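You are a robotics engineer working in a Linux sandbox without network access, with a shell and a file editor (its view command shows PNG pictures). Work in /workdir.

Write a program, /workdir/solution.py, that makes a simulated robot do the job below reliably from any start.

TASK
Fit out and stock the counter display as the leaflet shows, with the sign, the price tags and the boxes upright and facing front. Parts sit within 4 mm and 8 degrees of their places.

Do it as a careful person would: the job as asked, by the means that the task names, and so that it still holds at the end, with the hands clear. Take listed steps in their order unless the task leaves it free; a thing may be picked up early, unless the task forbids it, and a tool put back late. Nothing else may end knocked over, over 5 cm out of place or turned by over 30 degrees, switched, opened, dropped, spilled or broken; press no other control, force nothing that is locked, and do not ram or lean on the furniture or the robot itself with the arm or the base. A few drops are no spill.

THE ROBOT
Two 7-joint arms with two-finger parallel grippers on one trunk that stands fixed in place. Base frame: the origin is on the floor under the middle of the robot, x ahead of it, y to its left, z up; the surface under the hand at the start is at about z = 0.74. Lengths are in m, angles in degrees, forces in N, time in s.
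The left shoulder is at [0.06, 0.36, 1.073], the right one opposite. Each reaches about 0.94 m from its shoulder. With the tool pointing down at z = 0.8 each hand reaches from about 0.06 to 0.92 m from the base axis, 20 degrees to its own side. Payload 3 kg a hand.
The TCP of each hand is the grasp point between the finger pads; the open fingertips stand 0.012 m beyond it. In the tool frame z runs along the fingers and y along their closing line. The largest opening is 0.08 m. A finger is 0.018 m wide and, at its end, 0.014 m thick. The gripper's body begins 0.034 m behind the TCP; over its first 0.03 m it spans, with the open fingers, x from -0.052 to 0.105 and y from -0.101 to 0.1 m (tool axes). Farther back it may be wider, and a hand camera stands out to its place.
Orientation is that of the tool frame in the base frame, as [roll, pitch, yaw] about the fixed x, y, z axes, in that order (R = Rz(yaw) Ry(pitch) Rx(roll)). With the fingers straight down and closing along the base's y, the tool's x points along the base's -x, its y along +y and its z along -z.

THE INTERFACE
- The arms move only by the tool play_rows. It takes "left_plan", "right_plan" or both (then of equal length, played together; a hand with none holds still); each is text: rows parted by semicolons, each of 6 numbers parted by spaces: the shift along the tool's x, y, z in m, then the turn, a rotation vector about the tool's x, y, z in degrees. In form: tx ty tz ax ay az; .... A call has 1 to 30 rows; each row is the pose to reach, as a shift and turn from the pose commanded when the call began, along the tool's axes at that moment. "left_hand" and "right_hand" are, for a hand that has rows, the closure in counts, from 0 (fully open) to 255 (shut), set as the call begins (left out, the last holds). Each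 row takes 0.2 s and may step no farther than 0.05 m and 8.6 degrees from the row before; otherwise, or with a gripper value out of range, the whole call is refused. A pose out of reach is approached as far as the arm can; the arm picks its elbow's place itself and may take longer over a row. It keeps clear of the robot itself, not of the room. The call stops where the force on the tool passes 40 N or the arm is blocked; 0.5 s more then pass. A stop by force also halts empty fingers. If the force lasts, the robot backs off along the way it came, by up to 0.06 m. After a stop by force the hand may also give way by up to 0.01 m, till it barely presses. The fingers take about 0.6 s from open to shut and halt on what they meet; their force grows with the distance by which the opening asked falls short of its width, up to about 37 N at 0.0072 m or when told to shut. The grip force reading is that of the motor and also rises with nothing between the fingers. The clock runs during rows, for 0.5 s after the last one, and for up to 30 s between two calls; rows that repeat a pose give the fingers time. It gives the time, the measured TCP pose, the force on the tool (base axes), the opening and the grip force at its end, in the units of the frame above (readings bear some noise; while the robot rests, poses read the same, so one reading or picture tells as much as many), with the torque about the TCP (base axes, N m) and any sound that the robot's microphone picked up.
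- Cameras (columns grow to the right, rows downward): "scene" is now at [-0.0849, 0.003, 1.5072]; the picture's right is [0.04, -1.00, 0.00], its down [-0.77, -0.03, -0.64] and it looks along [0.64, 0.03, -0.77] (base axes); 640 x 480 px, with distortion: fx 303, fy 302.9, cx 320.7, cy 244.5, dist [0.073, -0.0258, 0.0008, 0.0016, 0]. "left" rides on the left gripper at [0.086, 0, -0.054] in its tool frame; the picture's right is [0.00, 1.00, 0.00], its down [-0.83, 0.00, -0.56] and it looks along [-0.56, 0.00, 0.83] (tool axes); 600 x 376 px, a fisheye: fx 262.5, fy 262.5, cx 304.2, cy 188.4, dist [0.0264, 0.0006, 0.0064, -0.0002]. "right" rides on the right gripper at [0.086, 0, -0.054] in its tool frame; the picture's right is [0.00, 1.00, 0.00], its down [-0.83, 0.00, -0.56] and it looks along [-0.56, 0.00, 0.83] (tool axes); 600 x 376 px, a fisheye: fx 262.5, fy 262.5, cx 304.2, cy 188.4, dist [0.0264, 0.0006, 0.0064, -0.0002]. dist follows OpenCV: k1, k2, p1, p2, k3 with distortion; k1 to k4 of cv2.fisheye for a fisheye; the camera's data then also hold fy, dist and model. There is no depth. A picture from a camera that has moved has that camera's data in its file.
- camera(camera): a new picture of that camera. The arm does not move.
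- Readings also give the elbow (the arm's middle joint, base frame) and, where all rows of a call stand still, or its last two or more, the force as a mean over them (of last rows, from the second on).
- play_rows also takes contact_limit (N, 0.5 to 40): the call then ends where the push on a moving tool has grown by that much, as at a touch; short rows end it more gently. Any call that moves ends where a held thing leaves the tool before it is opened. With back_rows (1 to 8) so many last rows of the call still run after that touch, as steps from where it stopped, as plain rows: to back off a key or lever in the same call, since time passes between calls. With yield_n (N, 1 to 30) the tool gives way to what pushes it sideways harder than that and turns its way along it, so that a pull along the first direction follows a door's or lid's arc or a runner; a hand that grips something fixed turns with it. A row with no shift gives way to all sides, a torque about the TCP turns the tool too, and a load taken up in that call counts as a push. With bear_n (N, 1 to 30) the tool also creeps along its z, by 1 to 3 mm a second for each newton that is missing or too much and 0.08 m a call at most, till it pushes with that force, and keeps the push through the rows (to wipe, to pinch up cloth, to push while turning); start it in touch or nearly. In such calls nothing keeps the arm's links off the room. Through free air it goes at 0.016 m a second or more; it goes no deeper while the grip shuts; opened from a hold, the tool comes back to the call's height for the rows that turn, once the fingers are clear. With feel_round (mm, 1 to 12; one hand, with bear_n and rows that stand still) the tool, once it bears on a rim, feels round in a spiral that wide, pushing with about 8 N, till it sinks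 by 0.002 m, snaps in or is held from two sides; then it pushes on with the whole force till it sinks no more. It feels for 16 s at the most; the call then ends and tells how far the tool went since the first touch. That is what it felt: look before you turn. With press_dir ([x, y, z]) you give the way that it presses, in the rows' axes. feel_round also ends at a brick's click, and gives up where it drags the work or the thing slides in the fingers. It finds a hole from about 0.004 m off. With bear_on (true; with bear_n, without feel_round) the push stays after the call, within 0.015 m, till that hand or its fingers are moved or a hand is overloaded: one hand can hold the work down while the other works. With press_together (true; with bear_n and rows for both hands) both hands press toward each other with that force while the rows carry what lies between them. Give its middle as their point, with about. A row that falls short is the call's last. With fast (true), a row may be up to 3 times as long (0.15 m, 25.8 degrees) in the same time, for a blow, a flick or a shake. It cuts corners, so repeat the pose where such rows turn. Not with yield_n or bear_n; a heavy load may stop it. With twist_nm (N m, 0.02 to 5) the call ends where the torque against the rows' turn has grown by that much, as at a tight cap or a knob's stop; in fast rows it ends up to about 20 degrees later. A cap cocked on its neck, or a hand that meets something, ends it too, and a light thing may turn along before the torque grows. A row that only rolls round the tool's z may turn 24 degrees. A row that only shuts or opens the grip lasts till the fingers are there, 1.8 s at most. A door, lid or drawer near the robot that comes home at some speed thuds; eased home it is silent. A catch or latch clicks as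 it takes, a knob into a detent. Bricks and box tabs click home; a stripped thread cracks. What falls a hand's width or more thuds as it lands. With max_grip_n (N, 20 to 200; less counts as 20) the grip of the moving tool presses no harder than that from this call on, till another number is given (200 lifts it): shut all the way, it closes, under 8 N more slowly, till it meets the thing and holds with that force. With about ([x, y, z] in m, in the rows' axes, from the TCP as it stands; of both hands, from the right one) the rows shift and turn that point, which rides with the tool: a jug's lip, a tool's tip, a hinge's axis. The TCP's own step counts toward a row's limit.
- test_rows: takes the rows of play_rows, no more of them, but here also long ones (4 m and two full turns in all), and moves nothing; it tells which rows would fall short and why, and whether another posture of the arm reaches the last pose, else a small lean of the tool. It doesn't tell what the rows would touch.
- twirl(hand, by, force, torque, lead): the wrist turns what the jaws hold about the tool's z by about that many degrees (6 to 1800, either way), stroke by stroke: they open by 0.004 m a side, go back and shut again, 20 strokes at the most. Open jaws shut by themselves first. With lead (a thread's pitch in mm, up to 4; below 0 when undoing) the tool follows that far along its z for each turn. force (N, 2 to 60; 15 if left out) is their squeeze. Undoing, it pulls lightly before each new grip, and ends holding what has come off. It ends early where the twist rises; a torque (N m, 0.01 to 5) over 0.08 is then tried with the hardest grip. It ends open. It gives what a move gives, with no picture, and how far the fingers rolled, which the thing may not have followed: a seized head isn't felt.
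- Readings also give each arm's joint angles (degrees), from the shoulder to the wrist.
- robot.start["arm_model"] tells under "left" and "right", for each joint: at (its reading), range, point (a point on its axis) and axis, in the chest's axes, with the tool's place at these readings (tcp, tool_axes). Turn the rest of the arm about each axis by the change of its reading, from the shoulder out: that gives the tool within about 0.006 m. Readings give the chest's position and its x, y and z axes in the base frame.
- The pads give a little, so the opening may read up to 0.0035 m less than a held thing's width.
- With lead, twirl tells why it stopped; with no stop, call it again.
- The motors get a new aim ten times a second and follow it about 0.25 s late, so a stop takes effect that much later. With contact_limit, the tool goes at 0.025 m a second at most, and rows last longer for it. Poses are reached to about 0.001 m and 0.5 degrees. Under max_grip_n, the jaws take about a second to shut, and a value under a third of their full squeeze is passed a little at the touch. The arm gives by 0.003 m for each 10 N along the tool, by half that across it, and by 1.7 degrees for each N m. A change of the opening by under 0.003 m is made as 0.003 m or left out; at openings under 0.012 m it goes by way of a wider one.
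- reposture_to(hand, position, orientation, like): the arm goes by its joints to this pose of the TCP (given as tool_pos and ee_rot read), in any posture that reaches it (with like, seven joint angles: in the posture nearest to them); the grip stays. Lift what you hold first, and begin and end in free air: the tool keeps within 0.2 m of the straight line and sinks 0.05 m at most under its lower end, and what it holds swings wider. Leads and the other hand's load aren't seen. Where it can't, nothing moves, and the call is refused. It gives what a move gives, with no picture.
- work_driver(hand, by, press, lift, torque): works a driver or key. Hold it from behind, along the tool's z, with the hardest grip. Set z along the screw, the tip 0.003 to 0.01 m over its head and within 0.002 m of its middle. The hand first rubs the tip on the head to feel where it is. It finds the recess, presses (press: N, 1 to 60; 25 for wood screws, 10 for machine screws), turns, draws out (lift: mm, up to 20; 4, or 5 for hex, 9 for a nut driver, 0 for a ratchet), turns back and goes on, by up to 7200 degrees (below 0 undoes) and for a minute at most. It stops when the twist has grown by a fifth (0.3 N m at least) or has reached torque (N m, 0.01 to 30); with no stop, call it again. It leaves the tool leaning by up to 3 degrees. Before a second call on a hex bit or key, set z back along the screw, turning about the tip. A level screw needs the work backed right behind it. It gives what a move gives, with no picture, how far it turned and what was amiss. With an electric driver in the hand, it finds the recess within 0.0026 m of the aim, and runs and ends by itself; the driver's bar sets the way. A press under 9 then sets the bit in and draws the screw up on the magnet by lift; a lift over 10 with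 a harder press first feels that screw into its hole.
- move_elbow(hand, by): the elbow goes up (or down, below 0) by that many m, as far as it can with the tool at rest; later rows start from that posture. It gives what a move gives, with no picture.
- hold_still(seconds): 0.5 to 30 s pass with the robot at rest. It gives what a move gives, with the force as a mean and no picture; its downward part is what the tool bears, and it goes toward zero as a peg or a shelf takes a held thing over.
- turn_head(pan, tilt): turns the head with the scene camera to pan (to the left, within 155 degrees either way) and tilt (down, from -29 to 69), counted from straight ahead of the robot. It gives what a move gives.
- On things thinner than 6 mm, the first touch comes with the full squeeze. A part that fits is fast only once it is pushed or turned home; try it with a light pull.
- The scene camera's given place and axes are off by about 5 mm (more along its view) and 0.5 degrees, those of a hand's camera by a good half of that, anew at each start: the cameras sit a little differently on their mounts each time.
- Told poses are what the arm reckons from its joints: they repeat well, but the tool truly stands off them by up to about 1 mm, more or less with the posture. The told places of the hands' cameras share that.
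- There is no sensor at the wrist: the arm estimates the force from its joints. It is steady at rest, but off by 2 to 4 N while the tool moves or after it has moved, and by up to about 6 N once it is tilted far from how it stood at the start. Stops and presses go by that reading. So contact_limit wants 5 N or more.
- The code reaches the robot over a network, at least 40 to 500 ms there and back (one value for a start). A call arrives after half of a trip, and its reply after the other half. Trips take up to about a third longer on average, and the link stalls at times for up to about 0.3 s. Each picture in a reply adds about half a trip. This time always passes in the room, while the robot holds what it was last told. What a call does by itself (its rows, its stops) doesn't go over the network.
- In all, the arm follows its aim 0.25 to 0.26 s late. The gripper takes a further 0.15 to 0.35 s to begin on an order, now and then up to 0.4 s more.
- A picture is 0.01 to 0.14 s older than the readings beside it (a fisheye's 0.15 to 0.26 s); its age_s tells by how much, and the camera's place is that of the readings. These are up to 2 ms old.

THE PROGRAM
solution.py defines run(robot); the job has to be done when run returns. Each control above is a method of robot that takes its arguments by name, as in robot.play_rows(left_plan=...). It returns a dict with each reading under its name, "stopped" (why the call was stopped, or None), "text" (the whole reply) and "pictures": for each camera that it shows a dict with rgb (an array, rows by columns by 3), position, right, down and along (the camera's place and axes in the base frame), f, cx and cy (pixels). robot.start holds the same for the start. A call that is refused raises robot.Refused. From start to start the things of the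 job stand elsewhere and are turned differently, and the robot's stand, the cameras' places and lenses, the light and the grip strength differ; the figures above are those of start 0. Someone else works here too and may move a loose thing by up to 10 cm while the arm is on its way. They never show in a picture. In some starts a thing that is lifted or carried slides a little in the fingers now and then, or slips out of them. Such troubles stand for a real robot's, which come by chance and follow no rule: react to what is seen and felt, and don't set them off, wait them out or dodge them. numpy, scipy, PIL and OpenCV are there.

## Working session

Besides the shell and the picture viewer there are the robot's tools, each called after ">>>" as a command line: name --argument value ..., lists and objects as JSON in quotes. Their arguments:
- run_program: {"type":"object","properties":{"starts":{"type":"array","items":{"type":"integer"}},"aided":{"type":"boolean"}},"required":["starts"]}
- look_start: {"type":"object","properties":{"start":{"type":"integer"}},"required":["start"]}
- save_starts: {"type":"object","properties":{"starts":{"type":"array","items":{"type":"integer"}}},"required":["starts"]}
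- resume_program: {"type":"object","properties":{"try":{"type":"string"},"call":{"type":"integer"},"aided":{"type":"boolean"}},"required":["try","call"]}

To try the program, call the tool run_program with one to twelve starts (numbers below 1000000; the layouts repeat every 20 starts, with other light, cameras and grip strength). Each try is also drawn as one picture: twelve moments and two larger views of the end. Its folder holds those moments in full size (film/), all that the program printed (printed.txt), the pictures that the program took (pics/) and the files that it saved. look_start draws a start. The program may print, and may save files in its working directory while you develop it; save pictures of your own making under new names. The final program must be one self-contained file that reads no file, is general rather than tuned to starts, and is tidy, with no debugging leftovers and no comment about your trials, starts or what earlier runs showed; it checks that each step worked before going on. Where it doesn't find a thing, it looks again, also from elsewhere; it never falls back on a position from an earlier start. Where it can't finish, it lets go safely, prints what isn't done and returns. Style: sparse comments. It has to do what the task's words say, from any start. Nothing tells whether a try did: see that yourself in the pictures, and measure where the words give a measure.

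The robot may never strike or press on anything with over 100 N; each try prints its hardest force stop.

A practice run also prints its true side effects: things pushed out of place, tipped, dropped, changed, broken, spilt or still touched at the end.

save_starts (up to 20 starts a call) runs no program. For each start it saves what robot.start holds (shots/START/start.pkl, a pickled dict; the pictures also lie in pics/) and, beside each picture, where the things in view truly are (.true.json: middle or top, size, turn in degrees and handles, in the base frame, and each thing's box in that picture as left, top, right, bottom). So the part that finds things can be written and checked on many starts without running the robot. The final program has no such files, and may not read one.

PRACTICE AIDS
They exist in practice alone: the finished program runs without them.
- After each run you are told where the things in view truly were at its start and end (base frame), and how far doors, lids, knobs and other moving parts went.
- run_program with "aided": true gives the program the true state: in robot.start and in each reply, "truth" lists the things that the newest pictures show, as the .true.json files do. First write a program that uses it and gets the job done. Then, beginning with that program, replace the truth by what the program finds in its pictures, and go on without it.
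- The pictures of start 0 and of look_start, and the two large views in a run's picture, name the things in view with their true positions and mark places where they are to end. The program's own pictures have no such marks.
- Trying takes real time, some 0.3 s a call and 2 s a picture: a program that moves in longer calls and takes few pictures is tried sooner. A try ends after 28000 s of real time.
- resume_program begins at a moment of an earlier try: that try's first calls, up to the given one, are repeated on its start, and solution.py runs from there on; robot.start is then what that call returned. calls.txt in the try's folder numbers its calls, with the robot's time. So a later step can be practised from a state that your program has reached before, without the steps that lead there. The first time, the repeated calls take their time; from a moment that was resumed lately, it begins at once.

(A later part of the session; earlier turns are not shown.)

```bash
cd /workdir; cat src/p6_job.py
```

```text
# ---------------------------------------------------------------- the job

# Where a hand holds a thing up, and where the other hand then looks at it from the side.
SHOW = {hand: shift(0.42, s * 0.13, 1.16) @ DOWN for hand, s in zip(HANDS, (1, -1))}
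PEER = {hand: shift(0.42, s * 0.06, 1.17) @ turn('z', -s * 90) @ turn('y', -40) @ DOWN for hand, s in zip(HANDS, (1, -1))}
# By how many mm a thing that sits well in its slot or cradle may seem to be off.
PLAY = {'plate': np.array([1.5, 1.5, 0]), 'roll': np.array([0, 1.5, 0.5]), 'box': np.zeros(3)}
DITHERS = [shift(y=y * MM) for y in (0, 1.5, -1.5, 3, -3)]


class DisplayMoved(Setback):
    pass


class Stuck(Exception):
    """The job can't go on."""


def withdrawn(tool, distance):
    """The tool moved up along its finger pads."""
    return shift(*distance * unit(np.array([0, 0, 1]) - tool[2, 1] * tool[:3, 1])) @ tool


class Carry:
    """One thing, from the fingers' closing on it till they let go."""

    def __init__(self, room, grasp):
        self.room, self.body, self.grasp = room, room.body, grasp
        self.hand, self.thing, self.kind = grasp.hand, grasp.thing, grasp.thing.kind
        self.clear, self.dithers = lift_height(self.kind) + 8 * MM, cycle(DITHERS)
        self.display = room.display
        self.body.grip(self.hand, 0)
        self.body.arms[self.hand].squeeze = max(self.body.reading[self.hand + '_grasp_force'], 15)
        self.grip = inv(self.thing.pose) @ self.body.tool(self.hand)
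        self.across = abs(grasp.pick[:3, 1]).argmax()
        self.grip[self.across, 3] = grasp.pick[self.across, 3]
        self.first_grip, self.first_view = self.grip, self.body.look(self.hand)
        dev('gripped', room, self.first_view, self.thing, self.grip)  #DEV

    @property
    def held(self):
        return self.body.opening(self.hand) > 0.8 * self.kind.half[1]

    @property
    def pose(self):
        return self.body.tool(self.hand) @ inv(self.grip)

    def solids(self):
        return placed(self.body.tool(self.hand), hand_solids(self.body.opening(self.hand)))

    def check(self):
        if not self.held:
            raise Setback('the fingers are empty')

    def check_width(self):
        if not self.held or abs(self.body.opening(self.hand) - 2 * self.kind.half[self.across]) > 8 * MM:
            raise Setback('the fingers missed it')

    def headroom(self, tool):
        """How high over this pose the thing is clear even if it has slid down, as far as the arm reaches."""
        heights = self.clear + np.array([45, 30, 15]) * MM
        return next((h for h in heights if self.body.reaches(self.hand, raised(tool, h))), self.clear)

    def rise(self):
        tool = self.body.tool(self.hand)
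        self.body.line(self.hand, raised(tool, self.headroom(tool)))
        self.check()

    def bring(self, tool):
        """Carries the thing through free air, leaving room for it to slide."""
        load = Solid(inv(self.grip) @ shift(z=-12 * MM), np.array(self.kind.half) + [0, 0, 12 * MM])
        if self.kind.form == 'roll':
            load = load._replace(pose=inv(self.body.tool(self.hand)) @ raised(level(self.pose), -12 * MM))
        self.body.travel(self.hand, tool, self.room.obstacles(self.thing), load)
        self.check()

    def watch(self):
        """Takes a picture and notes how the thing now sits in the fingers."""
        view = self.body.look(self.hand)
        self.check()
        if self.kind.form == 'plate':
            self.grip = fit_held_plate(view, self.kind, self.grip, spread(4, 1, 0.7, 0.3, 0.7, 0.3))
        else:
            move, match = slide(self.first_view, view, self.kind, self.first_grip)
            dev('slide', self.room, move, match)  #DEV
            if match > 0.6 and differ(np.eye(4), move, 1.5, 1.5):
                self.grip = self.first_grip @ inv(move)
        dev('watch', self.room, view, self.thing, self.grip)  #DEV
        return view

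    def locate(self, view):
        """Notes how the thing sits in the fingers, from a picture of its side."""
        starts = [shift(x * MM, 0, z * MM) @ turn('y', pitch)
                  for x, z, pitch in product((0, -9, 9), (0, -9, -18, -27), (0, -9, 9))]
        fit = refit([view], Thing(self.kind, self.pose), self.solids(), spread(6, 0.3, 6, 0, 6, 0), starts[1:])
        dev('shown', self.room, view, Thing(self.kind, self.pose), fit)  #DEV
        if fit.support > 0.5:
            self.grip = inv(fit.pose) @ self.body.tool(self.hand)
            self.first_grip, self.first_view = self.grip, self.body.look(self.hand)

    def show(self, tool):
        """Holds the thing up at this pose for the other hand's camera."""
        looker = other(self.hand)
        self.bring(tool)
        self.body.travel(looker, PEER[looker], self.room.obstacles(self.thing) + self.solids())
        self.locate(self.body.look(looker))
        self.room.park(looker)

    def sight(self, target):
        """The target as a new picture shows it, if it lies on the display."""
        room = self.room
        if not room.on_display(target):
            return target
        view = self.watch()
        ends = apply(target, np.outer((-1, 1), [self.kind.half[0], 0, 0]) - [0, 0, self.kind.half[2]])
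        blockers = [t.solid for t in room.things if t is not self.thing]
        blockers.append(Solid(self.pose, np.array(self.kind.half) + 2 * MM))
        fit = fit_display(view, room.display, blockers, ends[(ends @ view.tool[:3, 0]).argmax()])
        dev('sight', room, fit)  #DEV
        if fit.support < 0.3:
            if room.steady:
                return target
            raise DisplayMoved('the display is not where it was')
        room.display = room.display @ nudge(offset(room.display, fit.pose) * [0.1, 0.1, 0, 0, 0, 0.1])
        return blend(target, fit.pose @ inv(self.display) @ target, 1 if self.kind.form == 'plate' else 0.6)

    def hover(self, target, height):
        self.body.settle(self.hand, raised(target @ self.grip, height))

    def lower(self, target, height, limit=7):
        """Creeps down till the thing is so high over target; tells how far short a touch stopped it."""
        stride = 2.5 * MM if self.kind.form == 'plate' else 4 * MM
        short = self.body.feel(self.hand, raised(target @ self.grip, height), limit, stride)
        dev('down', self.room, self.hand, self.thing, short)  #DEV
        self.check()
        return short

    def hook(self, aim, rim):
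        """Dips one corner of a plate into the slot, slides it to the slot's end and levels it; tells whether it dipped."""
        dip = tipped(self.kind, 1, 3.5 * MM / self.kind.half[0] / DEG)
        self.lower(aim @ shift(-3.5 * MM) @ dip, rim + 4 * MM, 10)
        if self.lower(aim @ shift(-3.5 * MM) @ dip, rim - 5 * MM, 10) > 3 * MM:
            return False
        self.lower(aim @ shift(2 * MM) @ dip, rim - 5 * MM, 10)
        self.lower(aim @ shift(2 * MM), rim - 6 * MM, 10)
        return True

    def insert(self, aim, target):
        """Lowers a plate into its slot, corner first if need be; tells how far short it ended."""
        rim = self.clear - 20 * MM
        if self.lower(aim, rim + 6 * MM) > 3 * MM:
            return self.clear
        for straight in [False] if self.kind == SIGN else [True, False, False, False]:
            aim, short = self.sight(target) @ (np.eye(4) if straight else next(self.dithers)), rim
            self.hover(aim, rim + 6 * MM)
            if straight or self.hook(aim, rim):
                short = self.lower(aim, -2 * MM, 10)
                if short > 4.5 * MM:
                    short = self.lower(aim, -2 * MM, 18)
            if not rim - 3 * MM < short < rim + 4.5 * MM:
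                break
            self.body.line(self.hand, raised(self.body.tool(self.hand), 8 * MM))
        return short

    def deliver(self, target):
        """Takes the thing from where it is to target; if it won't go down there, looks at the grip and tries again."""
        self.check_width()
        for attempt in range(3):
            self.rise()
            if attempt:
                self.show(SHOW[self.hand])
            elif self.kind.form != 'plate':
                self.watch()
            height = self.headroom(target @ self.grip)
            self.bring(raised(target @ self.grip, height))
            aim = self.sight(target)
            self.hover(aim, height)
            short = self.insert(aim, target) if self.kind.form == 'plate' else self.lower(aim, -0.5 * MM)
            if short < (12 if attempt else 6) * MM:
                return
        raise Setback('it does not go into its place')

    def let_go(self, opening):
        self.body.grip(self.hand, opening)
        dev('open', self.room, self.hand, self.thing)  #DEV
        self.body.line(self.hand, withdrawn(self.body.tool(self.hand), 35 * MM), stride=0.008)

    def put_back(self):
        """Returns the thing to where it came from, or else sets it down where it is."""
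        try:
            if differ(self.pose, self.thing.pose, 2, 10):
                self.deliver(self.thing.pose)
        except Setback:
            self.body.feel(self.hand, raised(self.body.tool(self.hand), footing(self.kind) - self.pose[2, 3]), 12)
        finally:
            self.let_go(self.grasp.wide)


class Rescue(Carry):
    """A fallen plate, which may have to change hands before it can be stood upright."""

    def __init__(self, room, grasp):
        super().__init__(room, grasp)
        self.grip, self.origin = grasp.grip, self.body.tool(self.hand)

    def check(self):
        self.check_width()

    def locate(self, view):
        views = [view]
        if self.across == 1:
            super().locate(view)
        else:
            views.append(self.body.look(self.hand))
            fit = refit(views, Thing(self.kind, self.pose), self.solids(), LOOSE, jolts(20, LOOSE))
            dev('shown', self.room, view, Thing(self.kind, self.pose), fit)  #DEV
            if fit.support > 0.6:
                self.grip = inv(fit.pose) @ self.body.tool(self.hand)
        self.grip = inv(righted(views, Thing(self.kind, self.pose), self.solids())) @ self.body.tool(self.hand)

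    def examine(self):
        """Shows the other hand's camera each face that the own one can't see."""
        tools, looker = meeting_poses(self.hand), PEER[other(self.hand)]
        plates, obstacles = tools @ inv(self.grip), self.room.obstacles(self.thing) + placed(looker, hand_solids(OPEN))
        gap = np.minimum(clearance(tools, hand_solids(OPEN), obstacles),
                         clearance(plates, [self.thing.solid._replace(pose=np.eye(4))], obstacles))
        cost = self.body.arms[self.hand].strain(tools) + tightness(gap, 40, 15)
        facing = (unit((looker @ CAMERA)[:3, 3] - plates[:, :3, 3]) * plates[:, :3, 1]).sum(1)
        for face in (-1, 1) if self.across == 1 else [np.sign(self.grip[1, 2])]:
            self.show(tools[np.argmin(cost - 8 * face * facing)])

    def pass_on(self, relay):
        """Holds the plate out, and lets the other hand take it by its faces."""
        room, body, giver, taker = self.room, self.body, self.hand, relay.hand
        self.bring(relay.meeting)
        body.grip(taker, 2 * self.kind.half[1] + 20 * MM)
        ready = self.pose @ relay.grip @ shift(z=-60 * MM)
        body.travel(taker, ready, room.obstacles(self.thing) + self.solids() + [Thing(self.kind, self.pose).solid])
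        views = [body.look(hand) for hand in HANDS]
        fit = fit_thing(views, Thing(self.kind, self.pose), self.solids(), spread(2, 2, 2, 3, 2, 2), (9, 6, 4, 3, 2))
        dev('shown', room, views[0], Thing(self.kind, self.pose), fit)  #DEV
        tool = (fit.pose if fit.support > 0.6 else self.pose) @ relay.grip
        body.settle(taker, tool @ shift(z=-40 * MM))
        if body.feel(taker, tool, 7, 4 * MM) < 3 * MM:
            body.grip(taker, 0)
        dev('note', room, 'TAKER', fmt(offset(tool, body.tool(taker)) / UN), body.opening(taker), fmt(body.reading[taker + '_ft_force']), fmt(body.reading[giver + '_ft_force']))  #DEV
        taken = 0.8 * self.kind.half[1] < body.opening(taker) < 2 * self.kind.half[1] + 3 * MM
        if taken:
            self.hand, self.grip, self.across = taker, relay.grip, 1
        idle = other(self.hand)
        body.grip(idle, min(body.opening(idle) + 16 * MM, OPEN))
        body.line(idle, body.tool(idle) @ shift(z=-0.09))
        room.park(idle, self.solids())
        self.check()
        self.show(SHOW[self.hand]) if taken else self.examine()

    def stand_up(self, goals):
        """Passes the plate from hand to hand till it can go into a slot; tells which of the goals that is."""
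        self.check()
        self.rise()
        self.examine()
        for _ in range(5):
            obstacles = self.room.obstacles(self.thing)
            relay = cheapest(search_relays(self.body.arms, self.hand, self.grip, self.thing, goals, obstacles))
            dev('note', self.room, 'RELAY', relay and '%s c%.1f %s %s %s' % (relay.hand, relay.cost, fmt(relay.grip[:3, 3] / MM, 0), fmt(relay.grip[:3, 2], 2), relay.meeting is None))  #DEV
            if not relay:
                break
            if relay.meeting is None:
                self.grip = relay.grip
                return relay.goal
            self.pass_on(relay)
        raise Setback('it cannot be turned upright')

    def let_go(self, _):
        super().let_go(min(self.body.opening(self.hand) + 12 * MM, OPEN))

    def put_back(self):
        """Lays the plate down where it lay."""
        with suppress(Setback):
            self.bring(raised(self.origin, 0.1))
        self.body.feel(self.hand, raised(self.body.tool(self.hand), TABLE - self.pose[2, 3]), 7)
        self.thing.pose = self.pose
        self.let_go(OPEN)


class Job:
    def __init__(self, robot):
        self.steps, self.done, self.errors, self.emptied = leaflet_steps(), {}, {}, []
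        self.failed, self.way, self.outlooks = [], None, {}
        self.body = Body(robot)
        self.room = Room(self.body, [place.kind for place in self.steps])

    def spare(self, kind):
        return [t for t in self.room.things if t.kind == kind and t not in self.done.values()]

    def stock(self, kind):
        """The things to choose from; a stray one on the display comes first, then one that lies askew."""
        things = self.spare(kind)
        strays = [t for t in things if t.fallen or self.room.on_display(t.pose)]
        strays += [t for t in things if t.overturned or t.pose[2, 2] < np.cos(10 * DEG)]
        return strays[:1] or things

    def stopovers(self, thing):
        """Free spots for changing hands or grips: a front cradle, an emptied slot, or a tray to stand a box on end."""
        kind, poses = thing.kind, []
        if thing.overturned:
            for spot, yaw, end in product([t for t in self.emptied if t.kind == BOX], range(0, 360, 90), (90, -90)):
                poses.append(raised(spot.pose, BOX.half[0] - BOX.half[2]) @ turn('z', yaw) @ turn('y', end))
        elif self.room.on_display(thing.pose) and not thing.fallen:
            return []
        elif kind.form == 'plate':
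            poses = [t.pose for t in self.emptied if t.kind.half == kind.half]
        else:
            poses = [self.room.display @ seat_pose(kind, x, LOWER[0] - 31, LOWER[1]) for x in (-BAY, BAY)]
        return [pose for pose in poses if not any(overlap(Thing(kind, pose), t) for t in self.room.things if t is not thing)]

    def plan(self, place):
        """A grasp and the move's goal: the place, or a stopover from which the place is easier to serve."""
        room, arms, kind = self.room, self.body.arms, place.kind
        if not self.spare(kind) and not room.search(kind):
            raise Stuck(f'the {kind.name} was not found')
        things, goal = self.stock(kind), room.display @ place.pose
        if things[0].fallen:
            goals = [goal] + self.stopovers(things[0])[-1:]
            grasp = choose_pinch(arms, things[0], goals, room.obstacles(things[0]), self.failed)
            if not grasp:
                raise Setback('no hand can lift it')
            return grasp, goal
        grasp = None if things[0].overturned else choose_grasp(arms, things, goal, room.obstacles, self.failed)
        cost, via = grasp.cost if grasp else RULED_OUT, goal
        for pose in self.stopovers(things[0]):
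            first = cost > 13 and choose_grasp(arms, things, pose, room.obstacles, self.failed)
            there = Thing(kind, pose @ turn('x', things[0].overturned))
            second = first and choose_grasp(arms, [there], goal, lambda _: room.obstacles(first.thing))
            if second and max(first.cost, second.cost) + 3 < cost:
                grasp, cost, via = first, max(first.cost, second.cost) + 3, pose
        if not grasp or (kind.form == 'roll' and cost > 13 and not differ(goal, things[0].pose, 8, 180)):
            raise Setback('no hand can take it there')
        return grasp, via

    def approach(self, place):
        """Brings the open fingers just over a thing for this place, once it is seen to be there."""
        room, body, grasp, doubted = self.room, self.body, None, False
        for _ in range(6):
            if not grasp:
                grasp, goal = self.plan(place)
                dev('grasp', room, place, grasp, goal)  #DEV
            hand, thing, self.way = grasp.hand, grasp.thing, (grasp.hand, grasp.side)
            planned, overturned = thing.pose, thing.overturned
            there = thing.on_end or room.confirm(thing, [hand], twist(planned @ grasp.pick))
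            if not there or differ(planned, thing.pose, 6, 4) or thing.overturned != overturned:
                grasp, doubted = None, False
                continue
            above = withdrawn(thing.pose @ grasp.pick, thing.kind.half[2] - grasp.pick[2, 3] + 30 * MM)
            if thing.fallen:
                above = thing.pose @ grasp.pick @ shift(z=-45 * MM)
            body.grip(hand, grasp.wide)
            room.go(hand, above)
            body.settle(hand, above)
            fit = fit_thing([body.look(hand)], thing, room.blockers(thing), spread(1.5, 2, 0.3, 0, 0, 1), (10, 7, 4, 3, 2))
            dev('near', room, None, thing, fit)  #DEV
            if thing.kind.form == 'roll' and fit.ends > 0.85:
                miss = offset(thing.pose, fit.pose)[0]
                thing.pose = thing.pose @ shift(miss - np.clip(miss, -1 * MM, 1 * MM))
            if doubted or (fit.support > 0.42 and fit.ends > 0.3 and not differ(thing.pose, fit.pose, 4, 3)):
                return grasp, goal
            doubted = True
        raise Setback('it is not where it was seen')

    def move(self, place):
        """Carries a thing to this place, or to a stopover on the way."""
        room, body = self.room, self.body
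        grasp, goal = self.approach(place)
        hand, thing = grasp.hand, grasp.thing
        above, tool = body.tool(hand), thing.pose @ grasp.pick
        deeper = 2.5 * MM * thing.fallen  # so that the fingertips get right down to what it lies on
        if body.feel(hand, tool @ shift(z=deeper), 7, 4 * MM) > 3 * MM + deeper:
            body.line(hand, above)
            raise Setback('the fingers met something')
        if thing.fallen:
            dev('note', room, 'PINCH', fmt(offset(tool, body.tool(hand)) / UN), fmt(body.reading[hand + '_ft_force']))  #DEV
            carry = Rescue(room, grasp)
        else:
            body.settle(hand, tool)
            if not room.on_display(thing.pose) and not differ(thing.pose, level(thing.pose), 1, 2):
                self.emptied.append(Thing(thing.kind, thing.pose))
            carry, target = Carry(room, grasp), grasp.release @ grasp.grip @ inv(grasp.pick)
        try:
            if thing.fallen:
                goal = target = carry.stand_up([goal] + self.stopovers(thing)[-1:])
            carry.deliver(target)
        except Exception:
            dev('note', room, 'CARRY', traceback.format_exc().strip().split('\n')[-1])  #DEV
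            body.call('hold_still', seconds=1)
            if carry.held:
                carry.put_back()
            else:
                lost = carry.pose
                carry.let_go(grasp.slack)
                if norm((lost - goal)[:2, 3]) < 0.04:
                    thing.pose = goal
                else:
                    room.recover(thing, lost)
            raise
        thing.pose, thing.overturned, thing.fallen = goal @ turn('x', thing.overturned), 0, False
        self.outlooks[place.name] = [carry.hand], twist(body.tool(carry.hand))
        carry.let_go(grasp.slack)

    def drag(self, thing, move, aside=0):
        """Presses on a thing with the fingertips and makes this move with them; tells whether that could be done."""
        room, body = self.room, self.body
        spots = [(0.03 * abs(x), level(thing.pose) @ shift(x * MM, aside, thing.kind.half[2])) for x in range(-45, 46, 9)]
        press = choose_touch(body.arms, spots, SPAN, room.obstacles(thing))
        if not press:
            return False
        hand, tool = press
        body.grip(hand, SPAN)
        room.go(hand, raised(tool, 25 * MM))
        body.settle(hand, raised(tool, 25 * MM))
        down = body.feel(hand, raised(tool, -4 * MM), 6) < 14 * MM
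        if down:
            goal = move @ body.tool(hand)
            body.play(hand, [body.tool(hand)], bear_n=8)
            for _ in range(2):
                goal[2, 3] = body.tool(hand)[2, 3]
                body.play(hand, paced([body.tool(hand), goal], 2 * MM, 1.5 * DEG), bear_n=8)
        body.line(hand, raised(body.tool(hand), 30 * MM))
        return down

    def make_room(self, kind):
        """Rolls or drags a loose thing away from a neighbour that leaves the fingers no room; tells whether it did."""
        room, core = self.room, [Solid(np.eye(4), np.array(kind.half) * [0.8, 1, 1])]
        loose = [t for t in self.spare(kind) if kind.form != 'plate' and not room.on_display(t.pose) and not t.on_end]
        row, options = [t.pose[:3, 3] for t in loose + self.emptied if t.kind == kind], []
        for thing, step in product(loose, (-12 * MM, 12 * MM)):
            poses = np.array([thing.pose, level(thing.pose) @ shift(y=step)])
            gap, new_gap = clearance(poses, core, [t.solid for t in room.things if t is not thing])
            if gap < 20 * MM and new_gap > gap + 6 * MM:
                options.append((norm(poses[1, :3, 3] - np.mean(row, 0)), thing, step, poses[1]))
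        if not options:
            return False
        _, thing, step, goal = min(options, key=lambda option: option[0])
        rolls = kind.form == 'roll'  # then it goes half as far as the fingertips
        dev('note', room, 'MAKEROOM', step / MM, vs_truth(kind, thing.pose))  #DEV
        if not self.drag(thing, shift(*goal[:3, 1] * step * (1 + rolls)), -step / 2 * rolls):
            return False
        thing.pose = goal
        return room.confirm(thing, HANDS, 0)

    def straighten(self, box, place):
        """Drags a box to its place; tells whether that could be done."""
        foot = shift(z=-BOX.half[2])
        here, there = level(box.pose @ foot), level(self.room.display @ place.pose @ foot)
        way = offset(here, there) * [1, 1, 0, 1, 1, 1]
        if 'top' in place.name:  # lengthwise it would take the box under it along
            way[0] = 0
        dev('note', self.room, 'STRAIGHTEN', fmt(way / UN))  #DEV
        if not differ(np.eye(4), nudge(way), 1.6, 2) or not self.drag(box, here @ nudge(way) @ inv(here)):
            return False
        box.pose = here @ nudge(0.8 * way) @ inv(foot)
        box.pose[2, 3] = there[2, 3] + BOX.half[2]
        return True

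    def push_in(self, roll, place):
        """Pushes a roll that lies too far out along its cradle; tells whether that could be tried."""
        room, body = self.room, self.body
        outward = room.display @ place.pose @ turn('z', 180 * (place.pose[0, 3] < 0))
        excess = apply(inv(outward), roll.pose[:3, 3])[0]
        spot = outward @ shift(roll.kind.half[0] + 14 * MM, 0, 11.5 * MM)
        push = 'top' not in place.name and excess > 2 * MM and choose_touch(body.arms, [(0, spot)], 0, room.obstacles(roll))
        if not push:
            return False
        hand, tool = push
        start = shift(*outward[:3, 0] * (excess + 5 * MM)) @ tool
        dev('note', room, 'PUSH', hand, excess / MM)  #DEV
        body.grip(hand, 0)
        room.go(hand, raised(start, 25 * MM))
        body.settle(hand, raised(start, 25 * MM))
        if body.feel(hand, start, 7) < 2 * MM:
            body.feel(hand, tool, 10, 1.5 * MM)
            body.line(hand, start)
            roll.pose = shift(*outward[:3, 0] * -excess) @ roll.pose
        body.line(hand, raised(start, 30 * MM))
        return True

    def inspect(self, place):
        """Takes a close look at this place; tells what thing is in it and by about how many mm it is off."""
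        seat, kind = self.room.display @ place.pose, place.kind
        for thing in self.spare(kind):
            if overlap(thing, Thing(kind, seat)):
                if not self.room.confirm(thing, *self.outlooks.get(place.name, (HANDS, 0))):
                    raise Setback('it is not where it was put')
                ways = [thing.pose @ turn('z', flip) for flip in flips(kind)]
                thing.pose = max(ways, key=lambda T: T[:3, 0] @ seat[:3, 0])
                error = offset(seat, thing.pose)
                dev('note', self.room, 'off', fmt(error / UN), vs_truth(kind, seat))  #DEV
                play = PLAY[kind.form] * MM
                error[:3] -= error[:3].clip(-play, play)
                return thing, max(norm(error[:3]) / MM, 0.6 * norm(error[3:]) / DEG, abs(thing.overturned))
        return None, np.inf

    def sort_out(self, kind, setback):
        """Finds out how things stand after a setback, and parts things that lie too close together."""
        if isinstance(setback, DisplayMoved):
            self.room.find_display()
        self.room.review(self.stock(kind))
        with suppress(Setback):
            for _ in range(3):
                if not self.make_room(kind):
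                    break

    def fulfil(self, place):
        """Sees to it that the place is well filled, asking a little less of later attempts."""
        self.done.pop(place.name, None)
        self.failed, touches = [], [3.0, 2.7, 2.4] * (place.kind.form != 'plate')
        touch_up = self.straighten if place.kind == BOX else self.push_in
        for tolerance in (3.2, 3.2, 3.2, 3.2, 4, 4, 4, 4, 4, 8):
            try:
                thing, error = self.inspect(place)
                if touches and touches[-1] < error < 18 and touch_up(thing, place):
                    touches.pop()
                elif error > tolerance:
                    self.move(place)
                else:
                    self.done[place.name], self.errors[place.name] = thing, error
                    return
            except Setback as setback:
                print(f'{place.name}: {setback}')
                dev('note', self.room, 'SETBACK', str(setback))  #DEV
                self.failed.append(self.way)
                self.sort_out(place.kind, setback)
        raise Stuck(f'gave up on the {place.name}')

    def work(self):
        """Follows the leaflet. What may have been nudged is checked again before it is covered, or at the end."""
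        self.room.survey()
        places = {place.name: place for place in self.steps}
        for place in self.steps:
            self.fulfil(place)
            if place.name == 'box, front':
                self.fulfil(places['box, back'])
        for place in self.steps[:-1]:
            if 'top' in place.name:
                self.fulfil(place)


def run(robot):
    job = Job(robot)
    try:
        job.work()
    except Exception as reason:
        log('STOPPING', traceback.format_exc())  #DEV
        print('Stopping:', reason)
    for hand in HANDS:
        with suppress(Setback):
            job.room.park(hand)
    left = [place.name for place in job.steps if place.name not in job.done or job.errors[place.name] > 4]
    print('Not done: ' + '; '.join(left) if left else 'The display is fitted out and stocked.')
```

```bash
cd /workdir; cat src/p5_room.py; cat tmp/g5.py
```

```text
# ---------------------------------------------------------------- what is where

PARK = {'left': shift(0.32, 0.62, 1.15) @ DOWN, 'right': shift(0.32, -0.62, 1.15) @ DOWN}
BARE_TABLE, LADEN_TABLE = (block(0, 2000, -1500, 1500, 700, TABLE / MM + trays) for trays in (0, 8))
ROOM_WALL = block(1040, 2000, -1500, 1500, 700, 2000)
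RASTER = grid((400, 680), (0, 250, -250, 500, -500), [TABLE / MM + 30])
LOOSE = spread(5, 5, 5, 8, 5, 5)
GROUPS = ((RED,), (GREEN,), (SILVER,), (BOX,), (SIGN, DIVIDER, *TAGS.values()))


def rim_points(thing):
    a, b, c = np.array(thing.kind.half) / MM
    return apply(thing.pose, grid(np.linspace(-a, a, 5), both([b + 1]), [12 if thing.kind.form == 'roll' else c + 1]))


def overlap(a, b):
    return clearance(a.pose[None], [Solid(np.eye(4), np.array(a.kind.half) * [0.9, 0.6, 0.6])], [b.solid])[0] < 0


class Room:
    """What is known of the things on the table, and the ways to find out more."""

    def __init__(self, body, kit):
        self.body, self.kit = body, kit
        self.display, self.fixtures, self.rack, self.things = None, [ROOM_WALL], [], []
        self.glimpsed, self.dropped = [], {}
        self.steady = False  # whether the display has been doubted and found in its place

    def obstacles(self, but=None):
        """All but this thing; round a fallen plate also the bare table, the rack and the rails."""
        solids = self.fixtures + [t.solid for t in self.things + self.glimpsed if t is not but]
        if but and but.fallen:
            return [BARE_TABLE, *solids, *self.rack, *placed(self.display, DISPLAY + RAILS)]
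        return [LADEN_TABLE, *solids, *([] if self.display is None else placed(self.display, DISPLAY))]

    def blockers(self, thing):
        return self.obstacles(thing) + (holder(thing) if thing.kind.form == 'plate' and not thing.fallen else [])

    def missing(self, kind):
        return self.kit.count(kind) - sum(t.kind == kind for t in self.things)

    def on_display(self, pose):
        return (abs(apply(inv(self.display), pose[:3, 3]))[:2] < BASE[0].half[:2]).all()

    def park(self, hand, more_obstacles=()):
        if differ(self.body.tool(hand), PARK[hand], 20, 10):
            self.body.travel(hand, PARK[hand], [*self.obstacles(), *more_obstacles])
            self.body.untwist(hand)

    def go(self, hand, pose):
        self.park(other(hand))
        self.body.travel(hand, pose, self.obstacles())

    def overviews(self):
        """Pictures of the table from the head, with the hands out of the way."""
        for pan in (0, 25, -25):
            for hand in HANDS:
                self.park(hand)
            self.body.call('turn_head', pan=pan, tilt=50)
            yield self.body.look('scene')

    def look_at(self, centre, points, distance, hands=HANDS, yaw=0, asides=(0,), shun=None):
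        body = self.body
        choices = [(cost + 2 * norm(centre - body.arms[hand].points[0]), hand, pose) for hand in hands
                   for cost, pose in body.vantages(hand, centre, points, distance, yaw, asides, self.obstacles(), shun)]
        if not choices:
            raise Setback('there is no place to look from')
        _, hand, pose = min(choices, key=lambda c: c[0])
        self.go(hand, pose)
        body.untwist(hand)
        if body.opening(hand) < OPEN - 4 * MM:
            body.grip(hand, OPEN)
        return body.look(hand)

    def look_closely(self, thing, hands, yaw, shun=None):
        """A picture of one thing from above and, unless it is a roll, a little from its front."""
        front = np.sign((turn('z', yaw) @ DOWN)[:3, 1] @ thing.pose[:3, 1]) or 1
        asides = {'plate': (0.4, -0.4), 'box': (0.5, -0.5), 'roll': (0, 0.3, -0.3)}[thing.kind.form]
        top = raised(thing.pose, thing.kind.half[2] * 0.7)[:3, 3]
        distance = 0.155 + 0.7 * thing.kind.half[0]
        return self.look_at(top, rim_points(thing), distance, hands, yaw, [a * front for a in asides], shun)

    def survey(self):
        scene = next(self.overviews())
        for _, pose in spot_leaflet(scene)[:1]:
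            self.fixtures += placed(pose, [LEAFLET._replace(half=LEAFLET.half + 0.015)])
        for kind in (SIGN, DIVIDER, BOX, SILVER, RED, GREEN):
            self.glimpsed += self.glimpse(scene, kind)[:self.missing(kind)]
        self.find_display(scene)
        for kinds in GROUPS:
            rough = [t for t in self.glimpsed if t.kind in kinds]
            if rough:
                centre = np.median([t.pose[:3, 3] for t in rough], 0) - np.array([0.03, 0, 0.02]) * (SIGN in kinds)
                points = np.concatenate([rim_points(t) for t in rough])
                view = self.look_at(centre, np.r_[[centre], points[norm(points - centre, axis=1) < 0.3]], 0.33)
                self.glimpsed = [t for t in self.glimpsed if t not in rough]
                for kind in kinds:
                    self.detect(view, kind, centre, 0.28)
        dev('survey', self)  #DEV
        for kinds in GROUPS[::-1]:
            clues = [t.pose[:3, 3] for t in self.things if t.kind in kinds]
            for kind in kinds:
                while self.missing(kind) and self.search(kind, clues and [np.mean(clues, 0)]):
                    pass
        self.rack = [s for t in self.things if t.kind.form == 'plate' for s in holder(t)]

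    def find_display(self, *scenes):
        """Measures the display, and with it the hand cameras; what stands on it moves along with it."""
        known = [] if self.display is None else [self.display]
        riders = [(t, inv(pose) @ t.pose) for pose in known for t in self.things if self.on_display(t.pose)]
        points = grid((-220, -110, 0, 110, 220), (-150, 0, 150), [120])

        def assume(pose):
            self.display = pose
            for thing, seat in riders:
                thing.pose = pose @ seat

        spotted = (pose for scene in chain(scenes, self.overviews()) for _, pose in spot_display(scene)[:2])
        for rough in chain(known, spotted):
            assume(rough)
            views = [self.look_at(apply(rough, (0, 0, 0.05)), apply(rough, points), 0.31, [hand], side * yaw)
                     for hand, side in zip(HANDS, (1, -1)) for yaw in (20, -45, -110)]
            if not any(rough is pose for pose in known):
                for _, pose in spot_display(views[1], rough)[:1]:
                    assume(pose)
            fit, mounts = calibrate(views, self.display, [t.solid for t in self.things + self.glimpsed])
            dev('calibrated', self, fit)  #DEV
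            self.steady = fit.support > 0.35 and any(not differ(pose, fit.pose, 3, 1) for pose in known)
            if fit.support > 0.5:
                assume(fit.pose)
                self.body.mounts = mounts
                self.body.whites = {h: np.median([v.white for v in views if v.hand == h], 0) for h in HANDS}
            if fit.support > 0.5 or self.steady:
                return
        raise Setback('the display was not found')

    def glimpse(self, scene, kind):
        """Rough places of things of this kind that aren't known yet."""
        found = [Thing(kind, pose) for _, pose in spot(scene, kind, (0.55, 0, footing(kind)), 0.8, 4 * MM)]
        return [t for t in found if not any(known.kind == kind and overlap(t, known) for known in self.things)]

    def detect(self, view, kind, centre, extent):
        """Adds the missing things of this kind that the picture shows; tells whether there were any."""
        found, before = [], len(self.things)
        for score, pose in spot(view, kind, (*centre[:2], footing(kind)), extent, 2 * MM):
            thing = Thing(kind, pose)
            fit = fit_thing([view], thing, self.blockers(thing), spread(10, 10, 0.3, 0, 0, 5))
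            in_sight = view.shows(rim_points(thing), self.obstacles()).mean() > 0.45
            bare_table = kind == SILVER and fit.ends < 0.55
            if in_sight and not bare_table and fit.support > max(0.55, 0.22 / score) and fit.count > 15:
                away = fit.pose[0, 1 if kind.form == 'plate' else 0] > 0
                found.append((score * fit.support, Thing(kind, fit.pose @ turn('z', 0 if away else 180))))
        for _, thing in sorted(found, key=lambda f: -f[0]):
            if self.missing(kind) and not any(overlap(thing, known) for known in self.things):
                self.things.append(thing)
        return len(self.things) > before

    def scan(self, kind, centre, yaw):
        with suppress(Setback):
            view = self.look_at(centre, centre + grid((-100, 0, 100), (-100, 0, 100), [40]), 0.3, yaw=yaw)
            dev('note', self, 'scan', kind.name, str(centre.round(2)))  #DEV
            return self.detect(view, kind, centre, 0.28)
        return False

    def circle(self, centre):
        """Pictures of a spot from three sides."""
        points, first = centre + grid((-60, 0, 60), (-60, 0, 60), [20]), RANDOM.uniform(-25, 25)
        return [self.look_at(centre, points, 0.24, yaw=first + yaw) for yaw in (0, 70, -70)]

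    def hunt(self, kind, origin):
        """Looks for a plate that fell from origin, however it lies; tells whether it turned up."""
        centre = np.r_[origin[:2, 3], TABLE + (0.065 if self.on_display(origin) else 0.015)]
        views, thing = self.circle(centre), Thing(kind, origin)
        thing.fallen = True
        blockers = self.blockers(thing)
        for view in views:
            view.cover([t.solid for t in self.things])
        ground, starts = [BARE_TABLE, *placed(self.display, BASE + TIERS)], [shift(z=z * MM) for z in (-16, -8, 8)]
        fits = [fit_thing(views, Thing(kind, pose @ start), blockers, LOOSE)
                for pose in spot_fallen(views, kind, origin, ground) for start in [np.eye(4), *starts]]
        fit = max(fits, key=lambda fit: (fit.support + 0.3 * fit.ends) * fit.count / (fit.count + 30)
                  - sunk(fit.pose[None], kind, ground, 4)[0])
        dev('hunt', self, views[0], thing, fit)  #DEV
        if fit.support < 0.7 or fit.ends < 0.55 or fit.count < 60:
            return False
        thing.pose = righted(views, Thing(kind, fit.pose @ turn('x', 180 * (fit.pose[2, 2] < 0))), blockers)
        upright = shift(*thing.pose[:2, 3], footing(kind)) @ turn('z', heading(thing.pose))
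        in_rack = any(not differ(upright, slot.pose @ turn('z', yaw), 30, 5) for slot in self.rack for yaw in (0, 180))
        self.things.append(Thing(kind, upright) if in_rack and not differ(upright, thing.pose, 4, 6) else thing)
        return True

    def search(self, kind, clues=()):
        """Looks from one place after another for a missing thing; tells whether it turned up."""
        with suppress(Setback):
            if kind in self.dropped and self.hunt(kind, self.dropped[kind]):
                return True
        glimpses = (t.pose[:3, 3] for scene in self.overviews() for t in self.glimpse(scene, kind)[:2])
        spots = chain(product(clues, (60, -60, 0)), ((centre, 0) for centre in chain(glimpses, RASTER)))
        return any(self.scan(kind, centre, yaw) for centre, yaw in spots)

    def recover(self, thing, last_seen):
        self.things.remove(thing)
        if thing.kind.form == 'plate':
            self.dropped[thing.kind] = last_seen
        self.search(thing.kind, [np.r_[last_seen[:2, 3], footing(thing.kind)]])

    def review(self, things):
        """Looks again at what lies loose round these things, as it may have been moved."""
        near = [t for t in self.things if any(not differ(t.pose, thing.pose, 200, 180) for thing in things)]
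        for thing in near:
            if thing in self.things and not thing.on_end and (thing in things or not self.on_display(thing.pose)):
                with suppress(Setback):
                    self.confirm(thing, HANDS, 0)

    def orient(self, box, views, yaw):
        """Finds out by its stripe which way a box lies, looking from other sides if need be."""
        ways, blockers = list(product((0, 90, -90, 180), (0, 180))), self.blockers(box)
        poses = [box.pose @ turn('z', flip) @ turn('x', roll) for roll, flip in ways]
        while True:
            scores = [sum(stripe_seen(view, pose, blockers) for view in views) for pose in poses]
            best = np.argmax(scores)
            if scores[best] > 0 or len(views) > 3:
                break
            band = apply(poses[best], STRIPE)
            views.append(self.look_at(box.pose[:3, 3], band, 0.23, HANDS, yaw, (0.5, -0.5), views[-1].eye))
        dev('note', self, 'ORIENT', str(ways[best]), fmt(scores, 0)) if best or len(views) > 2 else 0  #DEV
        box.overturned, flip = ways[best]
        box.pose = box.pose @ turn('z', flip)

    def remeasure(self, thing, views):
        """Fits a thing that may have been pushed aside, or may rest on something with one end or one edge."""
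        kind, blockers = thing.kind, self.blockers(thing)
        flat = Thing(kind, raised(level(thing.pose), kind.half[2] - abs(thing.pose[2, :3]) @ kind.half))
        skews = [shift(x * MM) for x in (-6, 6)] + [shift(y=y * MM) @ turn('z', a) for y in (-8, 8) for a in (-4, 0, 4)]
        fit = refit(views, flat, blockers, spread(6, 6, 0.5, 0, 0.3, 4), skews)
        if fit.support >= 0.8:
            return fit
        tips = [tipped(kind, end, degrees) for end in (-1, 1) for degrees in (4, 8, 13, 19)]
        if kind == BOX:
            tips += [shift(x * MM, y * MM, 7 * MM) @ turn('x', roll)
                     for x, y, roll in product((-8, 0, 8), (-7, 0, 7), (-27, -12, 12, 27, 45))]
        raked = refit(views, flat, blockers, spread(6, 6, 3, 6 if kind == BOX else 2 * (kind.form == 'plate'), 3, 4), tips)
        return raked if raked.support > fit.support + 0.12 and raked.pose[2, 3] > flat.pose[2, 3] - 1.5 * MM else fit

    def confirm(self, thing, hands, yaw):
        """Corrects a thing's pose by a close look, or by two where one leaves doubt; tells whether it is there."""
        if thing.fallen:
            return self.confirm_fallen(thing)
        views, blockers = [self.look_closely(thing, hands, yaw)], self.blockers(thing)
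        least = 0.42 if thing.kind.form == 'roll' else 0.55
        fit = fit_thing(views, thing, blockers, spread(4, 4, 0.5, 0, 0.5, 3))
        dev('measure', self, views[0], thing, fit)  #DEV
        if fit.support < least + 0.15 or fit.ends < 0.5 or differ(thing.pose, fit.pose, 2.8, 3):
            views.append(self.look_closely(thing, HANDS, yaw, views[0].eye))
            fit = self.remeasure(thing, views)
            dev('again', self, views[1], thing, fit)  #DEV
        seen = Thing(thing.kind, fit.pose)
        singly = (fit_thing([view], seen, blockers, spread(1, 1, 0.3, 0, 0, 0), (3, 2, 2)) for view in views)
        if not any(f.support > least and f.ends > 0.45 for f in chain([fit], singly)):
            self.recover(thing, thing.pose)
            return False
        thing.pose = fit.pose
        if thing.kind == BOX:
            self.orient(thing, views, yaw)
        elif 180 not in flips(thing.kind) and any(faces_backward(view, thing, blockers) for view in views):
            dev('note', self, 'BACKWARD')  #DEV
            thing.pose = thing.pose @ turn('z', 180)
        return True

    def confirm_fallen(self, thing):
        fit = refit(self.circle(thing.pose[:3, 3]), thing, self.blockers(thing), LOOSE, jolts(6, LOOSE))
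        dev('again', self, None, thing, fit)  #DEV
        if fit.support > 0.7 and fit.ends > 0.55:
            thing.pose = fit.pose
        else:
            self.recover(thing, thing.pose)
        return thing in self.things
import sys; args=sys.argv[1:]; sys.argv=['x']
exec(open('/workdir/tmp/f2.py').read())
src=open('/workdir/tmp/g3.py').read(); exec(src[src.index('def hv'):src.index("if __name__")])
def dev(w,*a):
    if w=="hunt": print("   sup %.2f ends %.2f n %d"%(a[3].support,a[3].ends,a[3].count),end=' ')
def all_samples():
    S=[e for i,e in good(samples()) if i not in (1,4,10)]
    for run in sorted(glob.glob('/workdir/runs/059_*')+glob.glob('/workdir/runs/06[0-9]_*')):
        if not os.path.exists(run+'/ev.pkl'): continue
        E,R=load(run+'/ev.pkl'); seen=[]
        for e in E:
            if e['what']!='hunt' or not e['truth']: continue
            c=[t for t in e['truth'] if t['name']==tname(e) and t['centre'][2]>0.5 and not any(k==e['kind'] and norm(p[:3,3]-t['centre'])<0.01 for k,p in e['things'])]
            if not c or c[0]['centre'] in seen: continue
            seen.append(c[0]['centre']); e=dict(e,run=run,true=c,rack=[],views=[rawview(run,n,e['mounts'],e['whites'],R,e['call']) for n in range(e['pic']-2,e['pic']+1)])
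            e['place']=[x for x in E if x['what']=='grasp' and x['call']<e['call']][-1]['place']; S.append(e)
    return S
S=all_samples()
def room_of(e):
    r=mock(e); first=[x for x in evs(e['run']) if x['what']=='grasp'][0]
    r.rack=[s for n,p in first['things'] if KINDS[n].form=='plate' for s in holder(Thing(KINDS[n],p))]; return r
if 'lib' not in args:
    ims=[]; out=load('/workdir/tmp/g5.pkl') if os.path.exists('/workdir/tmp/g5.pkl') else {}
    for i,e in enumerate(S):
        if args and str(i) not in args and not (args[0]=='w' and 'white' in e['kind']) and not (args[0]=='new' and i not in out): continue
        r=room_of(e); t0=time.time(); ok=r.hunt(KINDS[e['kind']],e['pose']); report(i,e,r,ok,t0,ims)
        out[i]=(r.things[-1].pose,r.things[-1].fallen) if ok else None
    tile(ims,6); pickle.dump(out,open('/workdir/tmp/g5.pkl','wb'))
```

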